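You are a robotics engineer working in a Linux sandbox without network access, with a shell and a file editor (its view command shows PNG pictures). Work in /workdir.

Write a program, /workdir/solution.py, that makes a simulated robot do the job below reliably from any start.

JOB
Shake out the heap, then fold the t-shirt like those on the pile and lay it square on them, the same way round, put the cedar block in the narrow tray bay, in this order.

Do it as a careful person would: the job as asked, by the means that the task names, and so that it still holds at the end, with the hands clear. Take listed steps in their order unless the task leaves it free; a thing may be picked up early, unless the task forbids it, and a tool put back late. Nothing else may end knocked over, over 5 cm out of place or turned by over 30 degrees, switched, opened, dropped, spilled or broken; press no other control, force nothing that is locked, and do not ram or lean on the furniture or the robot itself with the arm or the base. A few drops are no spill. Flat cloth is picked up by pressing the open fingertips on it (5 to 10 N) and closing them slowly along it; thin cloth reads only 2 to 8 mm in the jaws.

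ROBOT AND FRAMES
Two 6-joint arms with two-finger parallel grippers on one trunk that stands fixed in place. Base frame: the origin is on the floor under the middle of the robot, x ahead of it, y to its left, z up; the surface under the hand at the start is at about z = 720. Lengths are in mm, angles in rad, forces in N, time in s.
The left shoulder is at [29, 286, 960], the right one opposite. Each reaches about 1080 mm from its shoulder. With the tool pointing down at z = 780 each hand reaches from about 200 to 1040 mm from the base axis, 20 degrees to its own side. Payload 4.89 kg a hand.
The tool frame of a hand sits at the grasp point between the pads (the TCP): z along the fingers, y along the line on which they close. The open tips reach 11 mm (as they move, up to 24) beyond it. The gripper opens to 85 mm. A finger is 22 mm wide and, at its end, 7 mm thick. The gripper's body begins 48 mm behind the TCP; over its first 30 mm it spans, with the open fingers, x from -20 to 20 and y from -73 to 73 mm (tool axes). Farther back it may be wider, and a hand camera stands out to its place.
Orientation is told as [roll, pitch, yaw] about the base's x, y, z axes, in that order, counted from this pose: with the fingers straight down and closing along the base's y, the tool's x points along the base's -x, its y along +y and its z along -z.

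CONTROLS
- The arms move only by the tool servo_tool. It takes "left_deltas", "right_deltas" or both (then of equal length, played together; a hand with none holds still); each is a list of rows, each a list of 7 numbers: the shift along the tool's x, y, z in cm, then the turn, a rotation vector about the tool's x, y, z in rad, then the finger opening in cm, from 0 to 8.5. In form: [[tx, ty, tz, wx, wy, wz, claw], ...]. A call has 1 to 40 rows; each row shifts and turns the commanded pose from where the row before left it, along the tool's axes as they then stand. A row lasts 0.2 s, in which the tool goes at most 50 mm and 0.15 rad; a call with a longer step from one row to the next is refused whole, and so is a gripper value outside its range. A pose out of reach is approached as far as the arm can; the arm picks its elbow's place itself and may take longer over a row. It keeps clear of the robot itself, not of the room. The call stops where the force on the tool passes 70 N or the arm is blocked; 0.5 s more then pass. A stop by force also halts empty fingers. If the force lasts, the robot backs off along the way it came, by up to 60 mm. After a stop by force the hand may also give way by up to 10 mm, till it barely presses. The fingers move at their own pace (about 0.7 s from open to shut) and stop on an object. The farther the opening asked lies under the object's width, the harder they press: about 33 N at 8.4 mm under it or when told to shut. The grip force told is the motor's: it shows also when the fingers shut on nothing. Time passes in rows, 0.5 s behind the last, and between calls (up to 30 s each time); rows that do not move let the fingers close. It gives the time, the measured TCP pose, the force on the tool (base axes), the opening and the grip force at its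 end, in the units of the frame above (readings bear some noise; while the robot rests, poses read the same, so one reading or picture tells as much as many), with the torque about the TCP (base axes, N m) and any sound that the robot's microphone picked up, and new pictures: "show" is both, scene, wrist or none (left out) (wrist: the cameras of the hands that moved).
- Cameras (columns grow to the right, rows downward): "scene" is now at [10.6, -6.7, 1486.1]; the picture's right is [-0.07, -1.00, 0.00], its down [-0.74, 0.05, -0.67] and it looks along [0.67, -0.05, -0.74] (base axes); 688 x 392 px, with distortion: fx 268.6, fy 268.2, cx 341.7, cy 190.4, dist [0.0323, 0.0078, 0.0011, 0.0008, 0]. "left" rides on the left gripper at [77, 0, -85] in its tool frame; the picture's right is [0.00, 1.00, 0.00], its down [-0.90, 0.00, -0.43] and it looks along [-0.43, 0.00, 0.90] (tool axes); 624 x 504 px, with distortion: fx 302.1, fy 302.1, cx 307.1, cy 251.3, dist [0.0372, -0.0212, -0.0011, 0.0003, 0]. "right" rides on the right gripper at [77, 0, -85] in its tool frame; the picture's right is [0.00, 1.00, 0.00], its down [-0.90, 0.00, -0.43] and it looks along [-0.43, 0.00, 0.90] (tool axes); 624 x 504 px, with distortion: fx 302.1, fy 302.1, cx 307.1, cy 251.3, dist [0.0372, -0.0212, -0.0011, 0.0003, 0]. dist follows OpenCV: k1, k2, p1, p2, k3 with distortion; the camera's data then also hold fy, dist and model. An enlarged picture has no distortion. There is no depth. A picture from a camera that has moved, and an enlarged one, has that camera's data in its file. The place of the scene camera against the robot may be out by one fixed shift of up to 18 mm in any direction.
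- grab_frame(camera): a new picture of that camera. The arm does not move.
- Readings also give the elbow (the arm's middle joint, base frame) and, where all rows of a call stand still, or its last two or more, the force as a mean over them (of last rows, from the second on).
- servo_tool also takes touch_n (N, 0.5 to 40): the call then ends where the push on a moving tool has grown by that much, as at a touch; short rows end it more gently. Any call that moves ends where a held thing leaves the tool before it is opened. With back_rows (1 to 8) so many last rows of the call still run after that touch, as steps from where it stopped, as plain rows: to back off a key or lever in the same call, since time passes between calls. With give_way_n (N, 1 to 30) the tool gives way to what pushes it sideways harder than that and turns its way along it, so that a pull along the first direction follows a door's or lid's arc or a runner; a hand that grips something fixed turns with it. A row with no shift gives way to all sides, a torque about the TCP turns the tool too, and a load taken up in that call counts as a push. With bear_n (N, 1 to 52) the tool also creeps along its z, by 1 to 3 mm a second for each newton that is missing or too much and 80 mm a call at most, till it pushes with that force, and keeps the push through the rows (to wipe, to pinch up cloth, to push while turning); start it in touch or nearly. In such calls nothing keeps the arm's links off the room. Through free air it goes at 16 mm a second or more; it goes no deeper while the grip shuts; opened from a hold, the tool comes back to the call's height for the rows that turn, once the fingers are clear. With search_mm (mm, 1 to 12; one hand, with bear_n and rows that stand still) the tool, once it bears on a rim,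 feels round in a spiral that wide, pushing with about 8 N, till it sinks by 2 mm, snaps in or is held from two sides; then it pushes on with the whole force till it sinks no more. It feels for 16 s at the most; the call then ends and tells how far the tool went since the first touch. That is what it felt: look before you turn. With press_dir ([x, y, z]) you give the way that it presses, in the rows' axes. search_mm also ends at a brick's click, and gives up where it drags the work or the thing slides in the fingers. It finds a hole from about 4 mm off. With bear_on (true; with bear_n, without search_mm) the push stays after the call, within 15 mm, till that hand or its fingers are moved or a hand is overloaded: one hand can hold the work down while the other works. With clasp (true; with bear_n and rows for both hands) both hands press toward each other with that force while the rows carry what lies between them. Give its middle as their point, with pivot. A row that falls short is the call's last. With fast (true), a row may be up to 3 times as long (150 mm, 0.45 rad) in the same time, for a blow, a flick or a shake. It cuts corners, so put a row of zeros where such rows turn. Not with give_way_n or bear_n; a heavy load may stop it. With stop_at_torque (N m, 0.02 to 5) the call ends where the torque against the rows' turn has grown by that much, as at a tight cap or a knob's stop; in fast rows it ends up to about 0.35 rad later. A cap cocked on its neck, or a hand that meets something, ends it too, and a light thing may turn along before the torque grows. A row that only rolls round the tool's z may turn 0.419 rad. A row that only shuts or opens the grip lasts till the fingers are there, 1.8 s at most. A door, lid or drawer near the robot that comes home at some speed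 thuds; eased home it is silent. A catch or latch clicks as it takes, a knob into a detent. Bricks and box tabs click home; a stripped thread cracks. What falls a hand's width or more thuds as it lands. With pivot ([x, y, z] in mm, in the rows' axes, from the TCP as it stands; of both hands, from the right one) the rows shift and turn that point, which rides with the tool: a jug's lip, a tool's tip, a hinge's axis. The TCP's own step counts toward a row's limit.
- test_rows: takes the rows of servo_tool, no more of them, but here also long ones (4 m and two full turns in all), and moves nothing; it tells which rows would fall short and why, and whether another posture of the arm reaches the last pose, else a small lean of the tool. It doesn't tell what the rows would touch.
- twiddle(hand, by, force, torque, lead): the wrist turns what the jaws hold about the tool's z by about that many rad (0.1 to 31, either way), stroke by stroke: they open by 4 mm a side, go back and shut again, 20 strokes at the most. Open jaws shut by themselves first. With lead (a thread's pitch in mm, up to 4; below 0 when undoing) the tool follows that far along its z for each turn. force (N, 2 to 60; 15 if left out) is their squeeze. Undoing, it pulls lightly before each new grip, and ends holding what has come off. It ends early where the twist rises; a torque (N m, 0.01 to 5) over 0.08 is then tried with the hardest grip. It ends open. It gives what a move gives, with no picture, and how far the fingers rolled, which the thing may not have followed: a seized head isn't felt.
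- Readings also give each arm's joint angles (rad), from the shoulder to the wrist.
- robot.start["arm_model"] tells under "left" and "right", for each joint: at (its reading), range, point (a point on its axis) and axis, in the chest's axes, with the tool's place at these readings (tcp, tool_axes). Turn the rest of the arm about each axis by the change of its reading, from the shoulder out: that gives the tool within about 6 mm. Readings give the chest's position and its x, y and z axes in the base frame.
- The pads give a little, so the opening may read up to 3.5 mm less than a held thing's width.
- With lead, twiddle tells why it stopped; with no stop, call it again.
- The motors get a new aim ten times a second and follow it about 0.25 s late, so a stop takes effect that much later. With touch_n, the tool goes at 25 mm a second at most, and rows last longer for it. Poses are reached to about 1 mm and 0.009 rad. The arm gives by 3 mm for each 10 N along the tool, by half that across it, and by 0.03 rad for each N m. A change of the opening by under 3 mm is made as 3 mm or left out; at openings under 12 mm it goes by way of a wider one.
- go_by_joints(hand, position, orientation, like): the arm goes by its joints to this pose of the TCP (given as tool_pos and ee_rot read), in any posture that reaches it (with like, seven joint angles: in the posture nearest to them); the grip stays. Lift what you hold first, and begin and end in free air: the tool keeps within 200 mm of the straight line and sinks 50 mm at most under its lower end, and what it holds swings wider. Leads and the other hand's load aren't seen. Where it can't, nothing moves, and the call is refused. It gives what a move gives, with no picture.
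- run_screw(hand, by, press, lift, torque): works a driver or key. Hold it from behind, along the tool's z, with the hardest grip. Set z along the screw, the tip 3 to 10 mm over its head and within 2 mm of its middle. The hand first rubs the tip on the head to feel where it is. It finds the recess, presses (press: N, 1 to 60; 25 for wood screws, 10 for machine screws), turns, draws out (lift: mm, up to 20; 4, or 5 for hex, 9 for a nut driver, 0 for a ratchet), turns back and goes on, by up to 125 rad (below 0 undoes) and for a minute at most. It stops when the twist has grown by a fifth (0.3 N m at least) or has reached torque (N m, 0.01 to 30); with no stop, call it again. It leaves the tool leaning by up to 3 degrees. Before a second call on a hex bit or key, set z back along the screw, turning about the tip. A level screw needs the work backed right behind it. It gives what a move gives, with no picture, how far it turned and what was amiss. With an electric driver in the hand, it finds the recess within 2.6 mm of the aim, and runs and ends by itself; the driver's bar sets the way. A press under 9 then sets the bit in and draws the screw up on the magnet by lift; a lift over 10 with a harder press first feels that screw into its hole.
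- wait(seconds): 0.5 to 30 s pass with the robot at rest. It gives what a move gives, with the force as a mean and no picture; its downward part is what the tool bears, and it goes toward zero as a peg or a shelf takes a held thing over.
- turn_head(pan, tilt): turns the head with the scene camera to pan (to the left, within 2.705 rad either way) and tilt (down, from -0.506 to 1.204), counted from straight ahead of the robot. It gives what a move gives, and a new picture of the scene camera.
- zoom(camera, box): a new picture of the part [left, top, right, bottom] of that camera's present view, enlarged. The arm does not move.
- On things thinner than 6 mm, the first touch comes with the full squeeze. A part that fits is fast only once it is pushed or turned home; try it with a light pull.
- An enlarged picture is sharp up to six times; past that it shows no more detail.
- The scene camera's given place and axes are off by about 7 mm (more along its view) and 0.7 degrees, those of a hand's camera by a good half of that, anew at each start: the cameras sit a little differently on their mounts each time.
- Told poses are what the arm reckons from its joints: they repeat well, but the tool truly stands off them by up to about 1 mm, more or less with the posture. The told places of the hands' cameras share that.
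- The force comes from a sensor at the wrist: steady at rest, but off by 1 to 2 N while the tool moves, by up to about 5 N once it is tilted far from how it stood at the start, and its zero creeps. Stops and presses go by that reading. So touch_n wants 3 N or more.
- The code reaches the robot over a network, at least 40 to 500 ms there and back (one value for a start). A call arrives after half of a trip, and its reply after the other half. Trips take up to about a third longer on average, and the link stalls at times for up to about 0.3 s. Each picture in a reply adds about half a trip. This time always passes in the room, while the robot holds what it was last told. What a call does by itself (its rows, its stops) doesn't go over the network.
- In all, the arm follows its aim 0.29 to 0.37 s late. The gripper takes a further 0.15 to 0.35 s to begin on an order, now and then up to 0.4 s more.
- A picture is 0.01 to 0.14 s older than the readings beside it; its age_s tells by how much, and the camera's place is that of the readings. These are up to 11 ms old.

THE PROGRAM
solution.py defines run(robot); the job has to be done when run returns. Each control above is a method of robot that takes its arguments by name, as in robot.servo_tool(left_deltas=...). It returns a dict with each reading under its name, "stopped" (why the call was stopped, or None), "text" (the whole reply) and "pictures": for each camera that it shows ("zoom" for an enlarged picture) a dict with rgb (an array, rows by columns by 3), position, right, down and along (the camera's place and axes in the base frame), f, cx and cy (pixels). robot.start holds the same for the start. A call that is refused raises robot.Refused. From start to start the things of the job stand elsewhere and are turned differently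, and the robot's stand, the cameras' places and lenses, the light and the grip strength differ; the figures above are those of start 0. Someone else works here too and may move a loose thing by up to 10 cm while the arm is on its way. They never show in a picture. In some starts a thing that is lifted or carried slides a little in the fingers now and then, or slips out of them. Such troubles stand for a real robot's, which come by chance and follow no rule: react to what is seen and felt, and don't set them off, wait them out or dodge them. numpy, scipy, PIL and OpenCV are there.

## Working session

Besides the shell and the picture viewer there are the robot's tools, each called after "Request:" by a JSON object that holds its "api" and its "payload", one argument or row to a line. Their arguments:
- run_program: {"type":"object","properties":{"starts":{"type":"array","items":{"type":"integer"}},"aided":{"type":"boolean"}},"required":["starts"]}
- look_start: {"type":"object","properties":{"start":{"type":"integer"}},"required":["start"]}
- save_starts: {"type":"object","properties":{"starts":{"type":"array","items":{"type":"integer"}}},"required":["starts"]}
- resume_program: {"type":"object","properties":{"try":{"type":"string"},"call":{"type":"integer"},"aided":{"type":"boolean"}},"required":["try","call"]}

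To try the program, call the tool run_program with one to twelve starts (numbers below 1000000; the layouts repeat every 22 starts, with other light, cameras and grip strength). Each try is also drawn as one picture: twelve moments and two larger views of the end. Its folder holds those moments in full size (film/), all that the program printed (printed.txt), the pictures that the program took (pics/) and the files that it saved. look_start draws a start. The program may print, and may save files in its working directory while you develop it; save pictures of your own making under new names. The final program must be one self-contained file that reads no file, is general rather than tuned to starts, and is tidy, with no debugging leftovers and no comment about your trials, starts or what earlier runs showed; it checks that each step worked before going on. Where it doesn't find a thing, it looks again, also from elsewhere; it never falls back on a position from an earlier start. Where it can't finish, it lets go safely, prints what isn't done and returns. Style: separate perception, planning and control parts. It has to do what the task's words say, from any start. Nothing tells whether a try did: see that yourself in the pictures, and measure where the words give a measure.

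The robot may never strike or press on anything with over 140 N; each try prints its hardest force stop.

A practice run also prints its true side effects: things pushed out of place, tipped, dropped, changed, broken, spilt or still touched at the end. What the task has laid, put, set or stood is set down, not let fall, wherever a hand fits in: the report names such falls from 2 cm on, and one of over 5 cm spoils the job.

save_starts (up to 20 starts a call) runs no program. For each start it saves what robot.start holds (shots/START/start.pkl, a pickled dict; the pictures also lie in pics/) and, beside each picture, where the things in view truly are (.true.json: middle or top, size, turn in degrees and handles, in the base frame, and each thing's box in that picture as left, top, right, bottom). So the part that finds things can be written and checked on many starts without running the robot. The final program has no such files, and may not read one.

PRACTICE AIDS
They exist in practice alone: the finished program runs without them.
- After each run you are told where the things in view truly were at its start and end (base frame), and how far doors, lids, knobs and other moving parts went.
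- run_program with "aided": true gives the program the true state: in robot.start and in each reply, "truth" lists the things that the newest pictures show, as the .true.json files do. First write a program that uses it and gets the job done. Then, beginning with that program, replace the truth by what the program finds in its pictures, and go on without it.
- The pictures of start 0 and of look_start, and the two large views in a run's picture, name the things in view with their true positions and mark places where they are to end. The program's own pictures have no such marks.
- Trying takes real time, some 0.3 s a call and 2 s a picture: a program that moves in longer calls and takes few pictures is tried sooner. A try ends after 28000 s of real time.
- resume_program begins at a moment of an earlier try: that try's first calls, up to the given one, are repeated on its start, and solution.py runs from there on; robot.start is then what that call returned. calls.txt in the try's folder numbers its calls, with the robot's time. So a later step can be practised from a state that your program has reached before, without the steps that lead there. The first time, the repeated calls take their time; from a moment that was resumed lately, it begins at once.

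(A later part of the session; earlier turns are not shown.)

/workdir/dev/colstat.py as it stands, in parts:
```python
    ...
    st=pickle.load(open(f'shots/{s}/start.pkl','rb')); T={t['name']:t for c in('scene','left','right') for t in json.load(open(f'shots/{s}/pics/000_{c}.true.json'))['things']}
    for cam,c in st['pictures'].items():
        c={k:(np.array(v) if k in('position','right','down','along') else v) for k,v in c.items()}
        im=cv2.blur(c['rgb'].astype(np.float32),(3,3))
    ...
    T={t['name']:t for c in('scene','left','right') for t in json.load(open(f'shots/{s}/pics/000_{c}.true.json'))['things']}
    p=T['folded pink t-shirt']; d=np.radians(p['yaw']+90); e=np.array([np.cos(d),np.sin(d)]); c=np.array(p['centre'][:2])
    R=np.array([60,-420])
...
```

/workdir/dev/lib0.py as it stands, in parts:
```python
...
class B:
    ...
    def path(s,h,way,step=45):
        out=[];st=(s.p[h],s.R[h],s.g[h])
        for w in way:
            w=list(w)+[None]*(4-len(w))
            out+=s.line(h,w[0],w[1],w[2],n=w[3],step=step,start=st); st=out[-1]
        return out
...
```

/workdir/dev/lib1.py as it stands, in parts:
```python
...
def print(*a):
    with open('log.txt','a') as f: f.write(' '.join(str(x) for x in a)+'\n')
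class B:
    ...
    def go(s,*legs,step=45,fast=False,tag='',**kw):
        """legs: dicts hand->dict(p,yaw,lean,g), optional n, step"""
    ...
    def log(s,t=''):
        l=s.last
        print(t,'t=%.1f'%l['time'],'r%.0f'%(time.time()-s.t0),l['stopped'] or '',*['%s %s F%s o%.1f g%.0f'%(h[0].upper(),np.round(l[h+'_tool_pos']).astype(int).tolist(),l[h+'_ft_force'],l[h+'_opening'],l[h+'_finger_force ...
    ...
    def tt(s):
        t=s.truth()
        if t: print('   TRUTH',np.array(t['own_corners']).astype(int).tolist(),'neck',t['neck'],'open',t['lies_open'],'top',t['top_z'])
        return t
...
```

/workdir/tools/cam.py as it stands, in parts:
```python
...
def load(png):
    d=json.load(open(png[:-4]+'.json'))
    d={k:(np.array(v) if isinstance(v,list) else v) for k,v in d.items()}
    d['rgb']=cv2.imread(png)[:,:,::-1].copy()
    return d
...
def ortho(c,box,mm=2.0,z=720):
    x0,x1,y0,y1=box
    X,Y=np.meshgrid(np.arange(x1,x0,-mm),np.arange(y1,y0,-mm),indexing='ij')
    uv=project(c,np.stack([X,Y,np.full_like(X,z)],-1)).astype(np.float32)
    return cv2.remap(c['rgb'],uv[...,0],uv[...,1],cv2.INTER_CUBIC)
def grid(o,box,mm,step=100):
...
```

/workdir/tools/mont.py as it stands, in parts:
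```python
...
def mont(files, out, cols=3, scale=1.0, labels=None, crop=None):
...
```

```bash
cd /workdir; python3 - <<'E'
import re
s=open('dev/colstat.py').read()
s=s.replace("    for cam,c in st['pictures']","    if 'folded pink t-shirt' not in T: print(s,list(T)); continue\n    for cam,c in st['pictures']")
s=s.replace("    p=T['folded pink t-shirt']; d=","    if 'folded pink t-shirt' not in T: print(s,T); continue\n    p=T['folded pink t-shirt']; d=")
open('dev/colstat.py','w').write(s)
E
python3 dev/colstat.py | cut -c1-900
```

```text
1 ['pink t-shirt', 'cedar block', 'narrow tray bay']
4 ['pink t-shirt', 'cedar block', 'narrow tray bay']
6 ['pink t-shirt', 'cedar block', 'narrow tray bay']
11 ['pink t-shirt', 'cedar block', 'narrow tray bay']
13 ['pink t-shirt', 'cedar block', 'narrow tray bay']
15 ['pink t-shirt', 'cedar block', 'narrow tray bay']
23 ['pink t-shirt', 'cedar block', 'narrow tray bay']
bay 16
[[-0.0000e+00  1.0000e-02  2.0000e-02  4.0000e-02  5.0000e-02]
 [-4.0000e-02 -4.0000e-02 -2.0000e-02 -0.0000e+00  0.0000e+00]
 [ 1.4622e+02  1.5706e+02  1.9356e+02  2.1600e+02  2.1867e+02]]
block 17
[[  0.21   0.21   0.25   0.28   0.28]
 [ -0.23  -0.22  -0.17  -0.14  -0.14]
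 [ 75.    77.58  86.56 116.47 120.56]]
pile 4
[[2.2000e-01 2.2000e-01 2.2000e-01 2.3000e-01 2.3000e-01]
 [5.0000e-02 5.0000e-02 6.0000e-02 9.0000e-02 1.0000e-01]
 [1.1133e+02 1.1270e+02 1.2389e+02 1.3886e+02 1.4089e+02]]
0 pile [ 724. -376.] dir -21 tray -22.0 near/far r 557 778 block [540.0, 277.0] -103.0 r 846 heap [695.0, 29.0]
1 {'pink t-shirt': {'name': 'pink t-shirt', 'centre': [718.0, 52.0, 755.0], 'corners': [[690.0, 177.0, 724.0], [628.0, 1.0, 726.0], [741.0, -63.0, 730.0], [805.0, 85.0, 730.0]], 'top_z': 847.0, 'own_corners': [[665.0, 112.0, 722.0], [731.0, 72.0, 721.0], [661.0, -29.0, 721.0], [727.0, 147.0, 723.0]], 'lies_open': 0.17, 'neck': [745.0, -50.0, 721.0], 'box': [405, 254, 573, 384]}, 'cedar block': {'name': 'cedar block', 'centre': [428.0, 141.0, 731.0], 'size': [70.0, 30.0, 22.0], 'yaw': -16.0, 'tilt': 0, 'foot_top_z': [720.0, 742.0], 'box': [589, 61, 634, 133]}, 'narrow tray bay': {'name': 'narrow tray bay', 'top': [870.0, -337.0, 724.0], 'size': [230.0, 54.0], 'yaw': -50.0}}
2 pile [ 818. -404.] dir 0 tray -1.0 near/far r 636 880 block [645.0, 402.0] -89.0 r 1009 heap [775.0, 147.0]
3 pile [ 834. -292.] dir 24 tray 24.0 near/far r 667 903 block [642.0, 394.0] -75.0 r 1001 heap [795.0, 129.0]
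4 {'pink t-shirt': {'name': 'pink t-shirt', 'centre': [656.0, 15.0, 755.0], 'corners': [[633.0, 131.0, 729.0], [569.0, -17.0, 730.0], [685.0, -109.0, 724.0], [747.0, 66.0, 726.0]], 'top_z': 848.0, 'own_corners': [[710.0, -45.0, 722.0], [644.0, -4.0, 721.0], [714.0, 97.0, 721.0], [648.0, -79.0, 723.0]], 'lies_open': 0.17, 'neck': [629.0, 117.0, 721.0], 'box': [555, 117, 634, 235]}, 'cedar block': {'name': 'cedar block', 'centre': [392.0, 63.0, 731.0], 'size': [70.0, 30.0, 22.0], 'yaw': -57.0, 'tilt': 0, 'foot_top_z': [720.0, 742.0]}, 'narrow tray bay': {'name': 'narrow tray bay', 'top': [934.0, -423.0, 724.0], 'size': [230.0, 54.0], 'yaw': -56.0}}
5 pile [ 663. -384.] dir -22 tray -22.0 near/far r 497 716 block [503.0, 328.0] -110.0 r 869 heap [645.0, 79.0]
6 {'pink t-shirt': {'name': 'pink t-shirt', 'centre': [683.0, 88.0, 755.0], 'corners': [[654.0, 212.0, 724.0], [592.0, 37.0, 726.0], [706.0, -28.0, 730.0], [770.0, 120.0, 730.0]], 'top_z': 847.0, 'own_corners': [[629.0, 148.0, 722.0], [696.0, 107.0, 721.0], [625.0, 6.0, 721.0], [692.0, 182.0, 723.0]], 'lies_open': 0.17, 'neck': [710.0, -14.0, 721.0], 'box': [401, 208, 562, 325]}, 'cedar block': {'name': 'cedar block', 'centre': [422.0, 153.0, 731.0], 'size': [70.0, 30.0, 22.0], 'yaw': -31.0, 'tilt': 0, 'foot_top_z': [720.0, 742.0], 'box': [545, 41, 618, 110]}, 'narrow tray bay': {'name': 'narrow tray bay', 'top': [905.0, -363.0, 724.0], 'size': [230.0, 54.0], 'yaw': -40.0}}
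7 pile [ 706. -494.] dir -2 tray -3.0 near/far r 529 772 block [538.0, 309.0] -67.0 r 872 heap [873.0, -202.0]
8 pile [ 754. -332.] dir -7 tray -8.0 near/far r 582 818 block [616.0, 349.0] -87.0 r 949 heap [745.0, 79.0]
9 pile [ 776. -329.] dir 1 tray 1.0 near/far r 601 843 block [584.0, 314.0] -57.0 r 902 heap [725.0, 97.0]
10 pile [ 772. -350.] dir -5 tray -5.0 near/far r 596 836 block [579.0, 345.0] -55.0 r 924 heap [725.0, 97.0]
11 {'pink t-shirt': {'name': 'pink t-shirt', 'centre': [656.0, 15.0, 755.0], 'corners': [[633.0, 131.0, 729.0], [569.0, -17.0, 730.0], [685.0, -109.0, 724.0], [747.0, 66.0, 726.0]], 'top_z': 848.0, 'own_corners': [[710.0, -45.0, 722.0], [644.0, -4.0, 721.0], [714.0, 97.0, 721.0], [648.0, -79.0, 723.0]], 'lies_open': 0.17, 'neck': [629.0, 117.0, 721.0], 'box': [432, 176, 634, 313]}, 'cedar block': {'name': 'cedar block', 'centre': [401.0, 81.0, 731.0], 'size': [70.0, 30.0, 22.0], 'yaw': -53.0, 'tilt': 0, 'foot_top_z': [720.0, 742.0], 'box': [628, 22, 631, 40]}, 'narrow tray bay': {'name': 'narrow tray bay', 'top': [886.0, -391.0, 724.0], 'size': [230.0, 54.0], 'yaw': -40.0}}
12 pile [ 612. -383.] dir 3 tray 2.0 near/far r 431 675 block [443.0, 393.0] -99.0 r 899 heap [775.0, -114.0]
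13 {'pink t-shirt': {'name': 'pink t-shirt', 'centre': [683.0, 17.0, 755.0], 'corners': [[654.0, 141.0, 724.0], [592.0, -34.0, 726.0], [706.0, -99.0, 730.0], [770.0, 50.0, 730.0]], 'top_z': 847.0, 'own_corners': [[629.0, 77.0, 722.0], [696.0, 36.0, 721.0], [625.0, -64.0, 721.0], [692.0, 111.0, 723.0]], 'lies_open': 0.17, 'neck': [710.0, -85.0, 721.0], 'box': [470, 235, 634, 384]}, 'cedar block': {'name': 'cedar block', 'centre': [441.0, 79.0, 731.0], 'size': [70.0, 30.0, 22.0], 'yaw': -33.0, 'tilt': 0, 'foot_top_z': [720.0, 742.0]}, 'narrow tray bay': {'name': 'narrow tray bay', 'top': [904.0, -387.0, 724.0], 'size': [230.0, 54.0], 'yaw': -59.0}}
14 pile [ 779. -385.] dir -6 tray -7.0 near/far r 600 841 block [601.0, 344.0] -99.0 r 936 heap [745.0, 79.0]
15 {'pink t-shirt': {'name': 'pink t-shirt', 'centre': [718.0, -18.0, 755.0], 'corners': [[690.0, 106.0, 724.0], [628.0, -69.0, 726.0], [741.0, -134.0, 730.0], [805.0, 14.0, 730.0]], 'top_z': 847.0, 'own_corners': [[665.0, 42.0, 722.0], [731.0, 1.0, 721.0], [661.0, -100.0, 721.0], [727.0, 76.0, 723.0]], 'lies_open': 0.17, 'neck': [745.0, -120.0, 721.0], 'box': [437, 157, 614, 280]}, 'cedar block': {'name': 'cedar block', 'centre': [456.0, 26.0, 731.0], 'size': [70.0, 30.0, 22.0], 'yaw': -81.0, 'tilt': 0, 'foot_top_z': [720.0, 742.0], 'box': [586, -11, 631, 24]}, 'narrow tray bay': {'name': 'narrow tray bay', 'top': [971.0, -474.0, 724.0], 'size': [230.0, 54.0], 'yaw': -42.0}}
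16 pile [ 785. -345.] dir 4 tray 4.0 near/far r 607 851 block [600.0, 364.0] -89.0 r 952 heap [725.0, 97.0]
17 pile [ 666. -440.] dir 0 tray -1.0 near/far r 484 728 block [501.0, 318.0] -75.0 r 860 heap [793.0, -157.0]
18 pile [ 801. -300.] dir 15 tray 14.0 near/far r 629 872 block [622.0, 400.0] -106.0 r 994 heap [795.0, 129.0]
19 pile [ 784. -347.] dir -3 tray -4.0 near/far r 607 848 block [621.0, 396.0] -84.0 r 990 heap [775.0, 147.0]
20 pile [ 696. -505.] dir -10 tray -10.0 near/far r 520 764 block [521.0, 281.0] -106.0 r 839 heap [842.0, -203.0]
21 pile [ 301. -801.] dir -50 tray -51.0 near/far r 330 572 block [731.0, -97.0] -117.0 r 745 heap [592.0, -673.0]
```

```bash
cd /workdir; python3 - <<'E'
import sys,json; sys.path.insert(0,'tools')
from cam import *; from mont import mont
ims=[]
for s in (0,5,7,12,17,20):
    c=load(f'shots/{s}/pics/000_right.png'); T={t['name']:t for t in json.load(open(f'shots/{s}/pics/000_scene.true.json'))['things']}
    x,y=T['white clothes tray']['centre'][:2]
    ims.append(ortho(c,(x-240,x+240,y-220,y+220),1.0,736)[:,:,::-1].copy())
mont(ims,'v/a.png',3,1.0)
E
```

```text
(no output)
```

View /workdir/v/a.png

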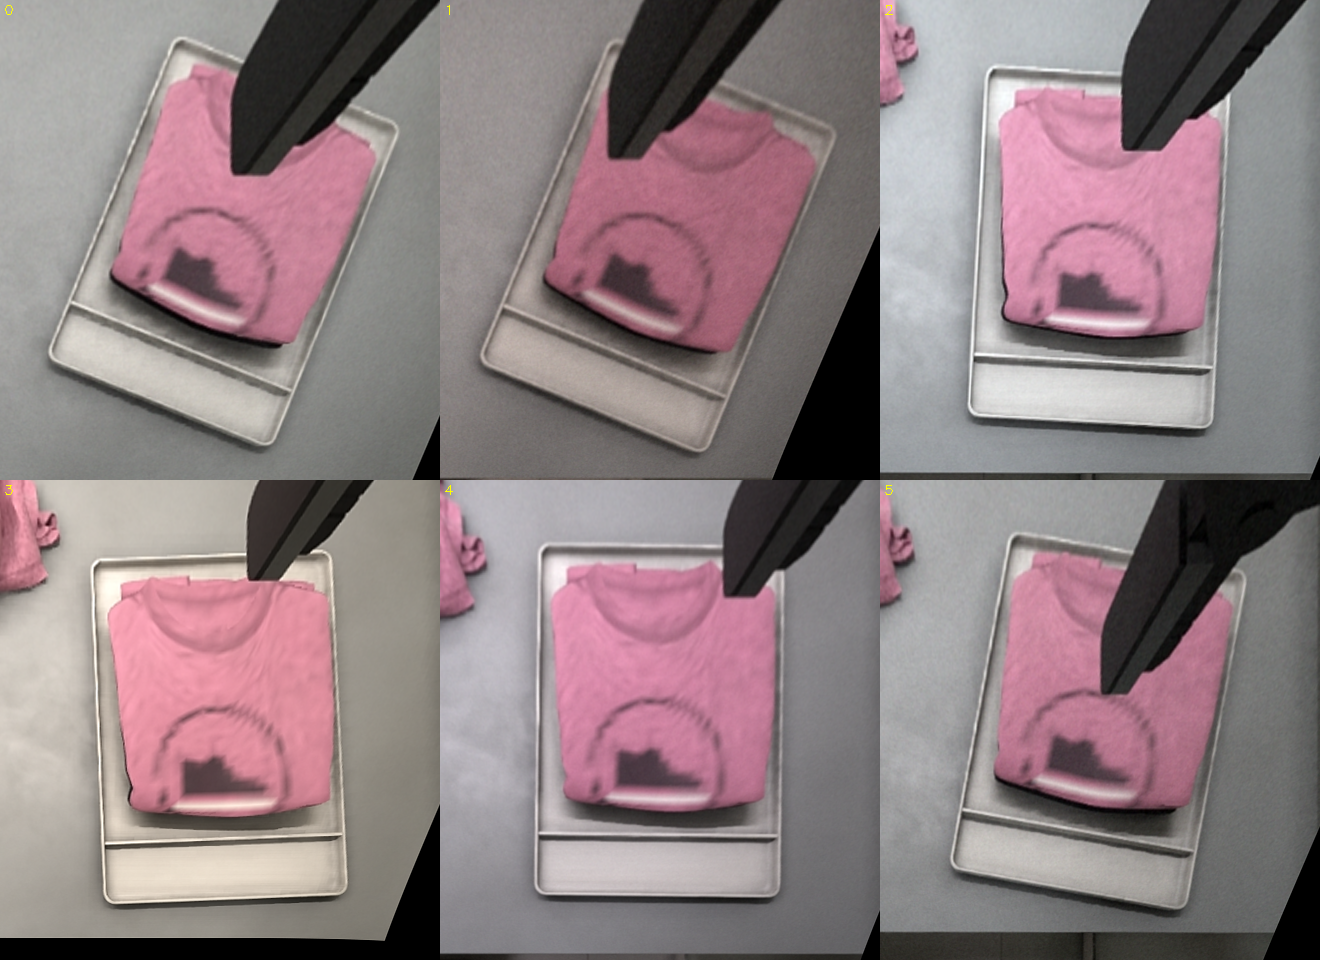

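```bash
mkdir -p /workdir/src; cd /workdir/src; cat > a_base.py <<'E'
"""Shake out a heaped t-shirt, fold it, lay it on the pile, then put the cedar block in the tray's narrow bay.

Parts: geometry, perception (pictures to places), planning (places to poses), control (poses to robot calls)
and the job that ties them together. Lengths are in mm and angles in rad, in the base frame.
"""
from dataclasses import dataclass, field, replace

import cv2
import numpy as np
from scipy.ndimage import binary_fill_holes, map_coordinates
from scipy.optimize import minimize
from scipy.spatial.transform import Rotation

TABLE_Z = 720.0
HANDS = ("left", "right")
SIDE = {"left": 1.0, "right": -1.0}
OTHER = {"left": "right", "right": "left"}

# The flat shirt: u runs from the collar to the hem, v across.
HEM_U, BODY_V = 462.0, 170.0
HALF_SHIRT = np.array([(-3, 0), (-10, 50), (37, 140), (125, 258), (192, 207), (190, BODY_V), (HEM_U, BODY_V)], float)
SHIRT = np.vstack([HALF_SHIRT, HALF_SHIRT[:0:-1] * (1, -1)])
SLEEVE_TIP, HEM_CORNER = np.array([135.0, 250.0]), np.array([HEM_U, BODY_V])

# The table in the mat's frame: x away from the table's front edge, y to the left along it.
TABLE_X, TABLE_Y = (-230.0, 560.0), (-770.0, 395.0)
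TRAY_SIZE, TRAY_RIM_Z, BAY_OFFSET, BAY_WIDTH, BAY_FLOOR_Z = (350.0, 245.0), TABLE_Z + 16, 143.0, 54.0, TABLE_Z + 4
PILE_Z, BLOCK_SIZE = TABLE_Z + 45, (70.0, 30.0, 22.0)


class Trouble(Exception):
    """A step did not work out."""


# ---------------------------------------------------------------- geometry

def norm(v):
    return float(np.linalg.norm(v))


def unit(v):
    return np.asarray(v, float) / (norm(v) + 1e-9)


def heading(angle):
    return np.array([np.cos(angle), np.sin(angle)])


def angle_of(v):
    return float(np.arctan2(v[1], v[0]))


def left_of(v):
    return np.array([-v[1], v[0]])


def wrap(angle, period=2 * np.pi):
    return (angle + period / 2) % period - period / 2


def at_height(xy, z):
    return np.array([xy[0], xy[1], z], float)


def rectangle(xs, ys):
    return np.array([(xs[0], ys[0]), (xs[1], ys[0]), (xs[1], ys[1]), (xs[0], ys[1])], float)


def outline_points(polygon, step):
    """Points at even steps along a closed polygon."""
    closed = np.vstack([polygon, polygon[:1]])
    along = np.r_[0, np.cumsum(np.linalg.norm(np.diff(closed, axis=0), axis=1))]
    at = np.arange(0, along[-1], step)
    return np.c_[np.interp(at, along, closed[:, 0]), np.interp(at, along, closed[:, 1])]


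@dataclass(frozen=True)
class Frame:
    """A place and a direction on the table."""
    origin: np.ndarray
    angle: float

    @property
    def axes(self):
        return np.array([heading(self.angle), left_of(heading(self.angle))])

    def world(self, local):
        return self.origin + np.asarray(local, float) @ self.axes

    def local(self, world):
        return (np.asarray(world, float) - self.origin) @ self.axes.T


@dataclass(frozen=True)
class Box(Frame):
    """A rectangle on the table, its length along the frame's direction."""
    length: float = 0.0
    width: float = 0.0

    def corners(self, margin=0.0):
        x, y = self.length / 2 + margin, self.width / 2 + margin
        return self.world(rectangle((-x, x), (-y, y)))

    def distance(self, points):
        """How far points lie outside the box; below zero inside it."""
        over = np.abs(self.local(points)) - (self.length / 2, self.width / 2)
        return np.linalg.norm(np.maximum(over, 0), axis=-1) + np.minimum(over.max(axis=-1), 0)

    def facing(self, angle):
        """The same rectangle, told with the one of its four directions that is nearest to the angle."""
        quarters = round(wrap(angle - self.angle) / (np.pi / 2))
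        size = (self.width, self.length) if quarters % 2 else (self.length, self.width)
        return Box(self.origin, wrap(self.angle + quarters * np.pi / 2), *size)


def box_around(points):
    centre, (length, width), degrees = cv2.minAreaRect(np.asarray(points, np.float32))
    return Box(np.array(centre), np.radians(degrees), length, width)


FINGERS_DOWN = np.diag([-1.0, 1.0, -1.0])


def leaning(lean):
    return Rotation.from_rotvec([lean[1], -lean[0], 0]).as_matrix()


@dataclass(frozen=True)
class Pose:
    """A hand: its TCP, its yaw, the lean of its fingers from straight down (a level vector) and its opening."""
    point: np.ndarray
    yaw: float = 0.0
    lean: np.ndarray = field(default_factory=lambda: np.zeros(2))
    opening: float = 0.0

    @property
    def xy(self):
        return self.point[:2]

    @property
    def axes(self):
        return leaning(self.lean) @ Rotation.from_rotvec([0, 0, self.yaw]).as_matrix() @ FINGERS_DOWN

    def but(self, **changes):
        return replace(self, **changes)

    def raised(self, height):
        return self.but(point=self.point + (0, 0, height))

    def toward(self, other, share):
        return Pose(self.point + (other.point - self.point) * share, self.yaw + (other.yaw - self.yaw) * share,
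                    self.lean + (other.lean - self.lean) * share, other.opening)

    @staticmethod
    def from_axes(point, axes, opening, near_yaw):
        lean = unit(axes[:2, 2]) * np.arccos(np.clip(-axes[2, 2], -1, 1))
        yaw = angle_of((leaning(lean).T @ axes @ FINGERS_DOWN)[:2, 0])
        return Pose(point, near_yaw + wrap(yaw - near_yaw), lean, opening)


E
cat > b_see.py <<'E'
# ---------------------------------------------------------------- perception

FINGER_SHADES = [np.array([(0, 400), (160, 303), (212, 303), (212, 375), (165, 504), (0, 504)]),
                 np.array([(624, 400), (464, 303), (402, 303), (402, 375), (450, 504), (624, 504)])]


def project(picture, points):
    """Pixels of points in the base frame."""
    offset = points - np.asarray(picture["position"], float)
    depth = np.maximum(offset @ np.asarray(picture["along"], float), 1e-3)
    x, y = offset @ np.asarray(picture["right"], float) / depth, offset @ np.asarray(picture["down"], float) / depth
    if picture.get("dist") is not None:
        k1, k2, p1, p2, k3 = picture["dist"]
        r2 = np.minimum(x * x + y * y, 3.0)
        k = 1 + r2 * (k1 + r2 * (k2 + r2 * k3))
        x, y = x * k + 2 * p1 * x * y + p2 * (r2 + 2 * x * x), y * k + p1 * (r2 + 2 * y * y) + 2 * p2 * x * y
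    return np.stack([picture["cx"] + picture["f"] * x, picture["cy"] + picture.get("fy", picture["f"]) * y], -1)


def sample(picture, points):
    """Colours at a grid of points, and which of them the picture shows; open fingers hide a part of a hand's."""
    pixels = np.clip(project(picture, points), -1e4, 1e4).astype(np.float32)
    free = np.ones(picture["rgb"].shape[:2], np.uint8)
    if picture.get("on_hand"):
        cv2.fillPoly(free, FINGER_SHADES, 0)
    colours = cv2.remap(np.ascontiguousarray(picture["rgb"]), pixels, None, cv2.INTER_LINEAR, None, cv2.BORDER_REPLICATE)
    return colours, cv2.remap(free, pixels, None, cv2.INTER_NEAREST) > 0


def tints(colours):
    """Red against green and blue against green, both free of brightness."""
    red, green, blue = np.moveaxis(cv2.GaussianBlur(colours.astype(np.float32), (0, 0), 0.8), -1, 0)
    return (red - green) / (red + green + 12), (blue - green) / (blue + green + 12)


def is_cloth(colours):
    red, blue = tints(colours)
    return (red > 0.115) & (blue > -0.04)


def is_mat(colours):
    red, blue = tints(colours)
    return (red < -0.07) & (blue < -0.02)


def is_wood(colours):
    red, blue = tints(colours)
    return (red > 0.13) & (blue < -0.085)


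class TopView:
    """Pictures laid onto a square of the table: columns run along x, rows along y."""

    def __init__(self, pictures, centre, reach, cell=2.0):
        self.pictures, self.cell = pictures, cell
        self.corner = np.asarray(centre, float) - reach
        steps = np.arange(0, 2 * reach, cell)
        self.grid = self.corner + np.stack(np.meshgrid(steps, steps), -1)

    def layer(self, picture, z):
        return sample(picture, np.dstack([self.grid, np.full(self.grid.shape[:2], z)]))

    def footprint(self, test, heights):
        """Where all pictures that show a spot agree on the colour at all these heights, and what is shown at all."""
        agreed, shown = np.ones(self.grid.shape[:2], bool), np.zeros(self.grid.shape[:2], bool)
        for picture in self.pictures:
            for z in heights:
                colours, free = self.layer(picture, z)
                agreed &= test(colours) | ~free
                shown |= free
        return agreed & shown, shown

    def blobs(self, mask, least_area):
        """The connected parts of a mask, largest first."""
        count, labels, stats, _ = cv2.connectedComponentsWithStats(mask.astype(np.uint8))
        areas = stats[:, cv2.CC_STAT_AREA] * self.cell ** 2
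        return [labels == k for k in sorted(range(1, count), key=lambda k: -areas[k]) if areas[k] >= least_area]

    def read(self, image, points):
        cells = (np.asarray(points, float) - self.corner) / self.cell
        return map_coordinates(image, [cells[..., 1], cells[..., 0]], order=1, mode="nearest")


def is_cut_off(mask, shown):
    border = np.pad(~shown[1:-1, 1:-1], 1, constant_values=True)
    return bool((cv2.dilate(mask.astype(np.uint8), np.ones((5, 5))) & border).sum() > 10)


def find_mat(view):
    """The rectangle of the mat, however it is turned."""
    parts = view.blobs(view.footprint(is_mat, [TABLE_Z])[0], 1500)
    if not parts:
        return None
    middle = view.grid[parts[0]].mean(axis=0)
    mat = box_around(np.vstack([view.grid[p] for p in parts if norm(view.grid[p].mean(axis=0) - middle) < 330]))
    return mat if 320 < min(mat.length, mat.width) and max(mat.length, mat.width) < 450 else None


def find_heap_and_pile(view, mat):
    """Rough places of the two patches of cloth near the mat; the heap is the nearer one."""
    parts = view.blobs(binary_fill_holes(view.footprint(is_cloth, [TABLE_Z + 40])[0]), 5000)
    places = sorted((view.grid[part].mean(axis=0) for part in parts), key=lambda p: norm(p - mat.origin))
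    places = [p for p in places if norm(p - mat.origin) < 700]
    return places[:2] if len(places) > 1 else None


def find_pile(view, near, top_z=PILE_Z):
    """The pile's top shirt, directed from its print to its collar."""
    cloth, shown = view.footprint(is_cloth, [top_z - 8])
    closed = cv2.morphologyEx(cloth.astype(np.uint8), cv2.MORPH_CLOSE, np.ones((int(16 / view.cell),) * 2))
    parts = view.blobs(binary_fill_holes(closed), 25000)
    if not parts:
        return None
    part = min(parts, key=lambda p: norm(view.grid[p].mean(axis=0) - near))
    pile = box_around(view.grid[part])
    printed = (pile.distance(view.grid) < -22) & ~cloth
    if is_cut_off(part, shown) or printed.sum() * view.cell ** 2 < 400:
        return None
    return pile.facing(angle_of(pile.origin - view.grid[printed].mean(axis=0)))


def find_tray(view, pile):
    """The tray under the pile, directed away from its narrow bay, from the bright lines of rim and divider."""
    colours, _ = view.layer(view.pictures[0], TRAY_RIM_Z)
    light = np.log(colours.min(axis=2).astype(np.float32) + 10)
    ridge = np.clip(cv2.GaussianBlur(light, (0, 0), 1.0 / view.cell) - cv2.GaussianBlur(light, (0, 0), 4.0 / view.cell),
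                    -0.1, 0.1)
    ridge[is_cloth(colours)] = 0
    x, y = TRAY_SIZE[0] / 2 - 2, TRAY_SIZE[1] / 2 - 2
    divider = np.linspace((BAY_WIDTH / 2 + 2 - BAY_OFFSET, -y), (BAY_WIDTH / 2 + 2 - BAY_OFFSET, y), 40)
    lines = np.vstack([outline_points(rectangle((-x, x), (-y, y)), 6), divider])

    def dimness(place):
        return -view.read(ridge, Frame(place[:2], place[2] / 150).world(lines)).mean()

    guesses = [np.r_[pile.world((-end * along, across)), 150 * (pile.angle + turn + (end < 0) * np.pi)]
               for end in (1, -1) for along in range(4, 50, 3) for across in range(-18, 19, 3)
               for turn in np.arange(-0.08, 0.081, 0.02)]
    start = min(guesses, key=dimness)
    best = minimize(dimness, start, method="Nelder-Mead", options={"initial_simplex": start + 2 * np.eye(4, 3)})
    return Box(best.x[:2], wrap(best.x[2] / 150), *TRAY_SIZE) if best.fun < -0.02 else None


def find_block(view, within, foot_z=TABLE_Z):
    """The block's footprint, with its length along its direction."""
    wood, shown = view.footprint(is_wood, [foot_z + 2, foot_z + BLOCK_SIZE[2] - 2])
    for part in view.blobs(wood & (within.distance(view.grid) < 0), 700):
        block = box_around(view.grid[part])
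        block = block if block.length > block.width else block.facing(block.angle + np.pi / 2)
        if abs(block.length - BLOCK_SIZE[0]) < 18 and abs(block.width - BLOCK_SIZE[1]) < 15 and not is_cut_off(part, shown):
            return block
    return None


class Cloth:
    """The loose shirt as seen from above."""

    def __init__(self, view, mask, plain, cut_off):
        self.view, self.mask, self.plain, self.cut_off = view, mask, plain, cut_off
        self.points = view.grid[mask]
        self.centre, self.area = self.points.mean(axis=0), len(self.points) * view.cell ** 2
        contour = max(cv2.findContours(mask.astype(np.uint8), cv2.RETR_EXTERNAL, cv2.CHAIN_APPROX_NONE)[0], key=len)
        self.outline = outline_points(view.corner + contour[:, 0] * view.cell, 3.0)
        outside, inside = (cv2.distanceTransform(m.astype(np.uint8), cv2.DIST_L2, 5) for m in (~mask, mask))
        self.gaps = (outside - inside) * view.cell

    def gap(self, points):
        """How far points lie off the cloth; below zero on it."""
        return self.view.read(self.gaps, points)

    def shows_print(self):
        marks = cv2.morphologyEx(((self.gaps < -12) & ~self.plain).astype(np.uint8), cv2.MORPH_OPEN, np.ones((3, 3)))
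        return marks.sum() * self.view.cell ** 2 > 500

    def tips(self, radius=45.0):
        """Corners that stick out: (place, direction into the cloth, share of a disc there that is cloth)."""
        size = 2 * int(radius / self.view.cell) + 1
        disc = cv2.getStructuringElement(cv2.MORPH_ELLIPSE, (size, size)).astype(np.float32)
        shares = self.view.read(cv2.filter2D(self.mask.astype(np.float32), -1, disc / disc.sum()), self.outline)
        lowest = np.min([np.roll(shares, k) for k in range(-10, 11)], axis=0)
        found = []
        for k in np.flatnonzero((shares <= lowest) & (shares < 0.42)):
            tip = self.outline[k]
            near = self.points[np.linalg.norm(self.points - tip, axis=1) < radius]
            found.append((tip, unit(near.mean(axis=0) - tip), float(shares[k])))
        return found

    def tip_near(self, place, within):
        tips = [tip for tip in self.tips() if norm(tip[0] - place) < within]
        return min(tips, key=lambda tip: norm(tip[0] - place)) if tips else None

    def edge_along(self, start, direction, span=330.0):
        """Where the cloth ends on the way from a point on it in this direction."""
        way = start + np.arange(0, span)[:, None] * direction
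        on = np.flatnonzero(self.gap(way) < 0)
        return way[on[-1]] if len(on) else start


def find_cloth(view, table, tray):
    plain, shown = view.footprint(is_cloth, [TABLE_Z + 3])
    plain &= (table.distance(view.grid) < 60) & (tray.distance(view.grid) > 4)
    closed = cv2.morphologyEx(plain.astype(np.uint8), cv2.MORPH_CLOSE, np.ones((4, 4)), borderValue=0)
    parts = view.blobs(binary_fill_holes(np.roll(closed, (-1, -1), (0, 1))), 6000)
    return Cloth(view, parts[0], plain, is_cut_off(parts[0], shown)) if parts else None


def hangs_print_toward(picture, left, right):
    """Whether the shirt that hangs by its hem between these two points shows its print to this camera."""
    across, drop = np.meshgrid(np.arange(-110, 110, 2.0), np.arange(200, 390, 2.0))
    points = (left + right) / 2 + across[..., None] * unit(left - right) - drop[..., None] * np.array([0, 0, 1])
    plain = is_cloth(sample(picture, points)[0])
    marks = cv2.morphologyEx((binary_fill_holes(plain) & ~plain).astype(np.uint8), cv2.MORPH_OPEN, np.ones((3, 3)))
    return marks.sum() * 4 > 350


@dataclass(frozen=True)
class Lie:
    """How the shirt lies: flat in this frame, but for the part beyond a crease, which is turned over."""
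    frame: Frame
    crease: Frame = None
    misfit: float = 0.0

    def beyond(self, points):
        return self.crease.local(points)[..., 0] if self.crease else np.full(np.shape(points)[:-1], -1.0)

    def place(self, points):
        """Where points of the flat shirt lie."""
        points = np.asarray(points, float)
        if self.crease:
            points = points - 2 * np.maximum(self.beyond(points), 0)[..., None] * heading(self.crease.angle)
        return self.frame.world(points)

    def layers(self):
        """The outlines of the flat part and of the turned one."""
        beyond, result = self.beyond(SHIRT), []
        for sign in (-1, 1):
            kept = []
            for k in range(len(SHIRT)):
                if sign * beyond[k] * sign * beyond[k - 1] < 0:
                    kept.append(SHIRT[k - 1] + (SHIRT[k] - SHIRT[k - 1]) * beyond[k - 1] / (beyond[k - 1] - beyond[k]))
                if sign * beyond[k] >= 0:
                    kept.append(SHIRT[k])
            result.append(self.place(kept) if len(kept) > 2 else None)
        return result

    def lies_free(self, point):
        """Whether a point of the shirt is clear of the other layer, or is an end of the crease."""
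        beyond = float(self.beyond(point))
        other = self.layers()[int(beyond < 0)]
        if other is None or abs(beyond) < 45:
            return True
        return cv2.pointPolygonTest(other.astype(np.float32), tuple(self.place(point)), True) < -22


class ShirtFit:
    """Fits the shirt's pattern, flat or with one crease, to the outline of the cloth."""
    CELL = 4.0

    def __init__(self, cloth):
        self.cloth = cloth
        self.corner = cloth.centre - 460
        steps = np.arange(0, 920, self.CELL)
        gaps = cloth.gap(self.corner + np.stack(np.meshgrid(steps, steps), -1))
        self.price = (np.sign(gaps) * np.minimum(1 + np.abs(gaps) / 25, 3)).astype(np.float32)
        self.all_missed = -float(self.price[gaps < 0].sum())

    def misfit(self, lie):
        """The area where pattern and cloth differ, counted more the deeper it is, as a share of the cloth's."""
        drawn = np.zeros(self.price.shape, np.uint8)
        for layer in lie.layers():
            if layer is not None:
                cv2.fillPoly(drawn, [np.round((layer - self.corner) / self.CELL * 16).astype(np.int32)], 255, cv2.LINE_AA, 4)
        return (float((self.price * drawn).sum()) / 255 + self.all_missed) * self.CELL ** 2 / self.cloth.area

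    def refined(self, lie):
        middle = np.array([220.0, 0.0])

        def build(x):
            angle = lie.frame.angle + x[2] / 200
            frame = Frame(lie.frame.world(middle) + x[:2] - Frame(np.zeros(2), angle).world(middle), angle)
            crease = lie.crease and Frame(lie.crease.world((x[3], 0)), lie.crease.angle + x[4] / 200)
            return Lie(frame, crease)

        count = 5 if lie.crease else 3
        best = minimize(lambda x: self.misfit(build(x)), np.zeros(count), method="Nelder-Mead",
                        options={"initial_simplex": 14 * np.eye(count + 1, count), "xatol": 0.7, "fatol": 1e-3})
        return replace(build(best.x), misfit=best.fun)

    def centred(self, lie):
        middle = np.mean(np.vstack([outline_points(x, 20) for x in lie.layers() if x is not None]), axis=0)
        return replace(lie, frame=Frame(lie.frame.origin + self.cloth.outline.mean(axis=0) - middle, lie.frame.angle))

    def flat(self):
        guesses = [self.centred(Lie(Frame(np.zeros(2), a))) for a in np.arange(0, 2 * np.pi, np.pi / 18)]
        return min(map(self.refined, sorted(guesses, key=self.misfit)[:3]), key=lambda lie: lie.misfit)

    def creased(self, held):
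        """The best lie with a crease between the two places where the hands let go."""
        rim, span, guesses = outline_points(SHIRT, 18), norm(held[1] - held[0]), []
        middle = (held[0] + held[1]) / 2
        toward = np.sign(left_of(held[1] - held[0]) @ (self.cloth.centre - middle))
        for a in rim:
            for b in rim[np.abs(np.linalg.norm(rim - a, axis=1) - span - 25) < 22]:
                angle = angle_of(held[1] - held[0]) - angle_of(b - a)
                crease = Frame((a + b) / 2, angle_of(-toward * left_of(b - a)))
                if crease.local((230.0, 0.0))[0] < 25:
                    guesses.append(Lie(Frame(middle - Frame(np.zeros(2), angle).world((a + b) / 2), angle), crease))
        best = []
        for guess in sorted(guesses, key=self.misfit):
            if len(best) < 6 and all(abs(wrap(guess.frame.angle - b.frame.angle)) > 0.3 for b in best):
                best.append(guess)
        return min(map(self.refined, best), key=lambda lie: lie.misfit) if best else None


E
cd /workdir; cat > dev/t_see.py <<'E'
import sys,pickle,json,time
exec(open('src/a_base.py').read()+open('src/b_see.py').read())
for s in range(24):
    st=pickle.load(open(f'shots/{s}/start.pkl','rb')); T={t['name']:t for c in('scene','left','right') for t in json.load(open(f'shots/{s}/pics/000_{c}.true.json'))['things']}
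    v=TopView([st['pictures']['scene']],(600,0),1000,4.0)
    mat=find_mat(v); hp=find_heap_and_pile(v,mat) if mat else None
    if not hp: print(s,'none',mat); continue
    m=mat.facing(angle_of(hp[1]-mat.origin)+np.pi/2)
    o=f"{s} mat {m.origin.round()} {np.degrees(m.angle):.0f} {m.length:.0f}x{m.width:.0f} heapErr {(hp[0]-T['pink t-shirt']['centre'][:2]).round()} pileL {m.local(hp[1]).round()} blockL {m.local(T['cedar block']['centre'][:2]).round()} bayL {m.local(T['narrow tray bay']['top'][:2]).round()}"
    pic=dict(st['pictures']['right'],on_hand=True)
    if 'folded pink t-shirt' in T:
        tp=T['folded pink t-shirt']; tt=T['white clothes tray']
        v=TopView([pic],tp['centre'][:2],300,1.0)
        t0=time.time()
        tr=find_tray(v,Box(np.array(tp['centre'][:2])+[4,-5],np.radians(tp['yaw']+91),244,215))
        if tr: o+=f" trayErr {(tr.origin-tt['centre'][:2]).round()} {np.degrees(tr.angle)-tt['yaw']-90:.1f}"
    b=find_block(TopView([dict(st['pictures']['left'],on_hand=True)],T['cedar block']['centre'][:2],200,1.0),Box(m.origin,m.angle,900,900))
    if b: o+=f" blkErr {(b.origin-T['cedar block']['centre'][:2]).round()} {wrap(np.degrees(b.angle)-T['cedar block']['yaw'],180):.0f} {b.length:.0f}x{b.width:.0f}"
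    print(o)
E
python3 dev/t_see.py
```

```text
0 none None
1 mat [691.  56.] 46 385x358 heapErr [-14.  -4.] pileL [  21. -389.] blockL [-124.  247.] bayL [-155. -403.]
2 none None
3 none None
4 mat [652.  12.] 45 385x356 heapErr [-15. -14.] pileL [  32. -521.] blockL [-148.  220.] bayL [-108. -507.]
5 mat [618. 100.] 0 380x352 heapErr [-31.  -3.] pileL [  18. -469.] blockL [-115.  228.] bayL [-113. -424.] trayErr [-5.  3.] -0.5 blkErr [ 6. -2.] 0 69x30
6 mat [669.  85.] 45 387x356 heapErr [ -2. -12.] pileL [   5. -455.] blockL [-127.  223.] bayL [-150. -484.]
7 none None
8 mat [730. 120.] 0 380x352 heapErr [-19.  14.] pileL [   8. -423.] blockL [-114.  229.] bayL [-144. -433.] trayErr [-2. -3.] 0.4 blkErr [-4. -1.] -1 71x30
9 none None
10 none None
11 mat [649.  12.] 45 387x358 heapErr [-20. -15.] pileL [  26. -417.] blockL [-125.  225.] bayL [-121. -451.]
12 mat [580. 126.] 0 384x356 heapErr [-28. -20.] pileL [  15. -529.] blockL [-137.  267.] bayL [-137. -520.] trayErr [54.  5.] -179.6 blkErr [-1.  7.] 0 69x30
13 mat [636.  22.] 45 384x357 heapErr [-38.  -1.] pileL [  30. -475.] blockL [-100.  177.] bayL [ -96. -480.]
14 none None
15 mat [687. -25.] 44 381x349 heapErr [-19. -15.] pileL [  27. -487.] blockL [-129.  198.] bayL [-111. -519.] blkErr [-1.  2.] 0 69x30
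16 none None
17 mat [644. 114.] 0 384x356 heapErr [ 2. 15.] pileL [  25. -540.] blockL [-143.  204.] bayL [-147. -556.] trayErr [1. 2.] 0.3 blkErr [ 0. -2.] -0 68x27
18 mat [790. 142.] 0 388x356 heapErr [ -6. -11.] pileL [  14. -451.] blockL [-168.  258.] bayL [-152. -487.] trayErr [-1. -3.] 0.0 blkErr [2. 6.] 0 70x30
19 none None
20 none None
21 none None
22 none None
23 mat [689.  77.] 46 385x354 heapErr [-14.  15.] pileL [  -1. -395.] blockL [-137.  231.] bayL [-169. -419.]
```

```bash
cd /workdir; python3 - <<'E'
import sys,pickle,json,time
sys.path.insert(0,'tools'); from mont import mont
exec(open('src/a_base.py').read()+open('src/b_see.py').read())
ims=[]
for s in (0,2,7,9,14,21):
    st=pickle.load(open(f'shots/{s}/start.pkl','rb'))
    v=TopView([st['pictures']['scene']],(600,0),1000,4.0)
    c,_=v.layer(v.pictures[0],720); m=v.footprint(is_mat,[720])[0]
    r,b=tints(c); k=r<-0.04
    print(s,np.percentile(r[k],[5,50,95]).round(2),np.percentile(b[k],[5,50,95]).round(2),[int(p.sum()*16) for p in v.blobs(m,1500)])
    c=c.copy(); c[m]=(0,255,0); ims.append(c[::-1,::-1,::-1].transpose(1,0,2).copy())
mont(ims,'v/a.png',3,0.8)
E
```

```text
0 [-0.16 -0.12 -0.06] [-0.09  0.06  0.08] [98512, 2272]
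2 [-0.18 -0.14 -0.06] [-0.09 -0.05  0.08] [100688, 7536]
7 [-0.14 -0.1  -0.07] [-0.09  0.02  0.09] [129936, 2784]
9 [-0.16 -0.14 -0.06] [-0.09  0.07  0.09] [83568, 4800]
14 [-0.18 -0.14 -0.06] [-0.1   0.04  0.1 ] [102944, 5552]
21 [-0.15 -0.11 -0.06] [-0.1  -0.08  0.09] [135296, 5840, 3024, 3008]
```

View /workdir/v/a.png

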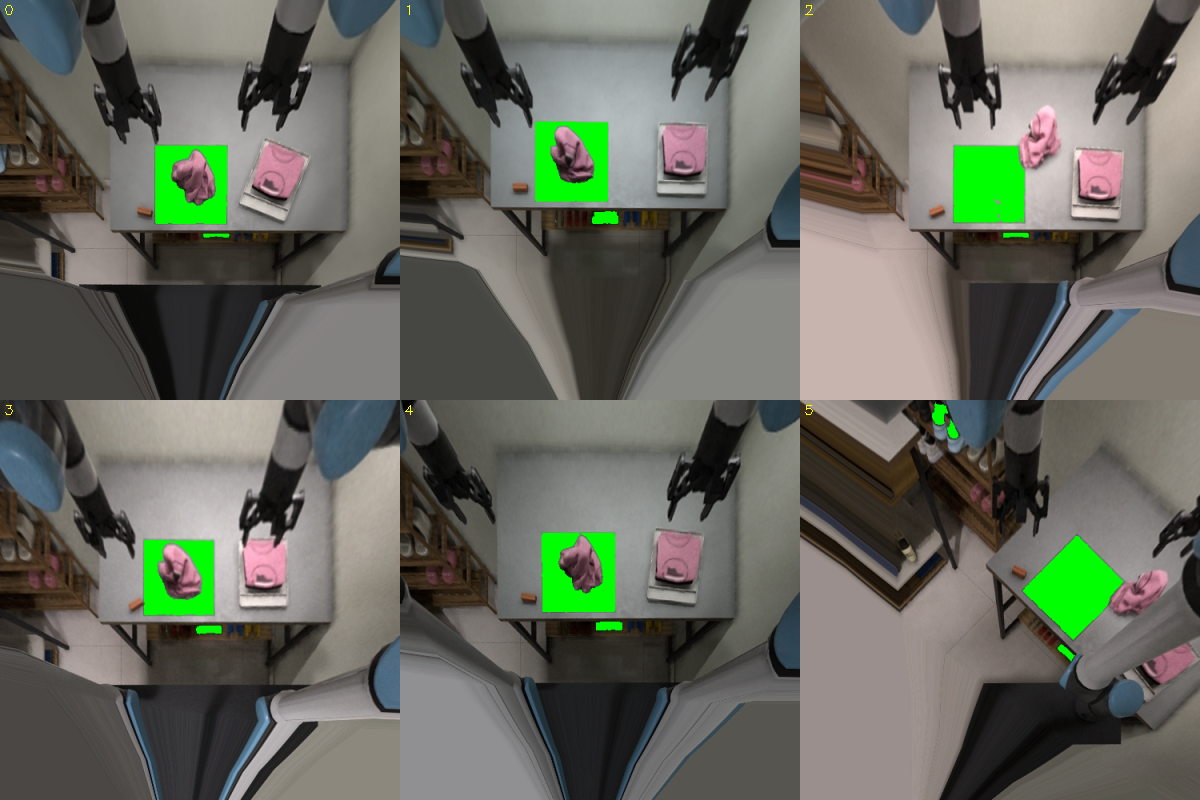

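```bash
cd /workdir; python3 - <<'E'
s=open('src/b_see.py').read()
a=s.index("    parts = view.blobs(view.footprint(is_mat"); b=s.index("def find_heap_and_pile")
s=s[:a]+'''    points = np.zeros((0, 2))
    for part in view.blobs(view.footprint(is_mat, [TABLE_Z])[0], 1500):
        box = box_around(np.vstack([points, view.grid[part]]))
        if max(box.length, box.width) < MAT_SIZE[0] + 25 and min(box.length, box.width) < MAT_SIZE[1] + 25:
            points = np.vstack([points, view.grid[part]])
    mat = box_around(points) if len(points) else None
    return mat if mat and min(mat.length, mat.width) > MAT_SIZE[1] - 35 else None


'''+s[b:]
a=s.index("    light = np.log"); b=s.index("    ridge[is_cloth")
s=s[:a]+'''    light = cv2.GaussianBlur(np.log(colours.min(axis=2).astype(np.float32) + 10), (0, 0), 0.8 / view.cell)
    ridge = np.minimum(cv2.morphologyEx(light, cv2.MORPH_TOPHAT, np.ones((int(9 / view.cell),) * 2)), 0.15)
    ridge = cv2.GaussianBlur(ridge, (0, 0), 1.2 / view.cell)
'''+s[b:]
s=s.replace("if best.fun < -0.02 else","if best.fun < -0.035 else")
open('src/b_see.py','w').write(s)
s=open('src/a_base.py').read()
s=s.replace("TABLE_X, TABLE_Y = (-230.0, 560.0), (-770.0, 395.0)","MAT_SIZE, TABLE_X, TABLE_Y = (390.0, 360.0), (-230.0, 560.0), (-770.0, 395.0)")
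open('src/a_base.py','w').write(s)
E
python3 dev/t_see.py
```

```text
0 mat [674.  42.] 0 388x356 heapErr [-25.  -7.] pileL [  26. -414.] blockL [-134.  235.] bayL [-108. -359.] trayErr [ 0. -3.] -0.0 blkErr [3. 2.] -0 68x29
1 mat [691.  56.] 46 385x358 heapErr [-14.  -4.] pileL [  21. -389.] blockL [-124.  247.] bayL [-155. -403.]
2 mat [790. 140.] 0 396x360 heapErr [ -5. -16.] pileL [  13. -541.] blockL [-145.  262.] bayL [-141. -545.] trayErr [5. 6.] 0.5 blkErr [ 2. -4.] -1 67x29
3 mat [781. 151.] -1 392x363 heapErr [-22.  -4.] pileL [  35. -433.] blockL [-143.  241.] bayL [ -93. -516.] trayErr [6. 2.] -0.2 blkErr [-4.  0.] -0 68x29
4 mat [652.  12.] 45 385x356 heapErr [-15. -14.] pileL [  32. -521.] blockL [-148.  220.] bayL [-108. -507.]
5 mat [618. 100.] 0 380x352 heapErr [-31.  -3.] pileL [  18. -469.] blockL [-115.  228.] bayL [-113. -424.] trayErr [-4.  3.] -0.3 blkErr [ 6. -2.] 0 69x30
6 mat [669.  85.] 45 387x356 heapErr [ -2. -12.] pileL [   5. -455.] blockL [-127.  223.] bayL [-150. -484.]
7 mat [678.  52.] 0 380x352 heapErr [-27.   9.] pileL [   6. -528.] blockL [-140.  257.] bayL [-141. -541.] trayErr [-5.  1.] -0.2 blkErr [-1. -9.] -1 66x27
8 mat [730. 120.] 0 380x352 heapErr [-19.  14.] pileL [   8. -423.] blockL [-114.  229.] bayL [-144. -433.] trayErr [-2. -3.] 0.4 blkErr [-4. -1.] -1 71x30
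9 mat [710. 104.] 0 372x344 heapErr [-33.  -3.] pileL [  26. -413.] blockL [-126.  210.] bayL [-102. -438.] trayErr [11. -7.] -0.3 blkErr [0. 1.] 0 71x29
10 mat [730.  90.] 0 388x356 heapErr [-14. -16.] pileL [  22. -440.] blockL [-151.  255.] bayL [-126. -428.] trayErr [-2. -4.] -0.3 blkErr [-3. -4.] -0 70x29
11 mat [649.  12.] 45 387x358 heapErr [-20. -15.] pileL [  26. -417.] blockL [-125.  225.] bayL [-121. -451.]
12 mat [580. 126.] 0 384x356 heapErr [-28. -20.] pileL [  15. -529.] blockL [-137.  267.] bayL [-137. -520.] trayErr [-4.  2.] 0.5 blkErr [-1.  7.] 0 69x30
13 mat [636.  22.] 45 384x357 heapErr [-38.  -1.] pileL [  30. -475.] blockL [-100.  177.] bayL [ -96. -480.]
14 mat [734. 106.] 0 396x364 heapErr [-15.   3.] pileL [  33. -476.] blockL [-133.  238.] bayL [-123. -474.] trayErr [ 6. -3.] 0.2 blkErr [ 1. -3.] 1 70x29
15 mat [687. -25.] 44 381x349 heapErr [-19. -15.] pileL [  27. -487.] blockL [-129.  198.] bayL [-111. -519.] blkErr [-1.  2.] 0 69x30
16 mat [715.  78.] -1 378x353 heapErr [-29. -26.] pileL [  43. -434.] blockL [-118.  285.] bayL [ -92. -439.] trayErr [-7. -4.] -0.2 blkErr [-4. -0.] -1 70x31
17 mat [644. 114.] 0 384x356 heapErr [ 2. 15.] pileL [  25. -540.] blockL [-143.  204.] bayL [-147. -556.] trayErr [1. 2.] 0.3 blkErr [ 0. -2.] -0 68x27
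18 mat [790. 142.] 0 388x356 heapErr [ -6. -11.] pileL [  14. -451.] blockL [-168.  258.] bayL [-152. -487.] trayErr [-0. -3.] 0.0 blkErr [2. 6.] 0 70x30
19 mat [774. 156.] 0 388x360 heapErr [-18.  -1.] pileL [ -11. -489.] blockL [-153.  240.] bayL [-159. -496.] trayErr [-10.   4.] -0.2 blkErr [-1. -3.] -0 70x30
20 mat [678.  44.] 0 388x352 heapErr [-26.   3.] pileL [ -11. -532.] blockL [-157.  237.] bayL [-149. -523.] trayErr [3. 2.] -0.4 blkErr [4. 1.] -1 67x29
21 mat [ 659. -378.] -44 391x358 heapErr [4. 7.] pileL [  16. -586.] blockL [-146.  251.] bayL [-128. -538.] blkErr [-6.  2.] -0 67x28
22 mat [686.  71.] 1 387x357 heapErr [-11.  20.] pileL [  29. -415.] blockL [-142.  209.] bayL [-129. -385.] trayErr [ 4. -2.] 0.1 blkErr [-4.  2.] -0 71x31
23 mat [689.  77.] 46 385x354 heapErr [-14.  15.] pileL [  -1. -395.] blockL [-137.  231.] bayL [-169. -419.]
```

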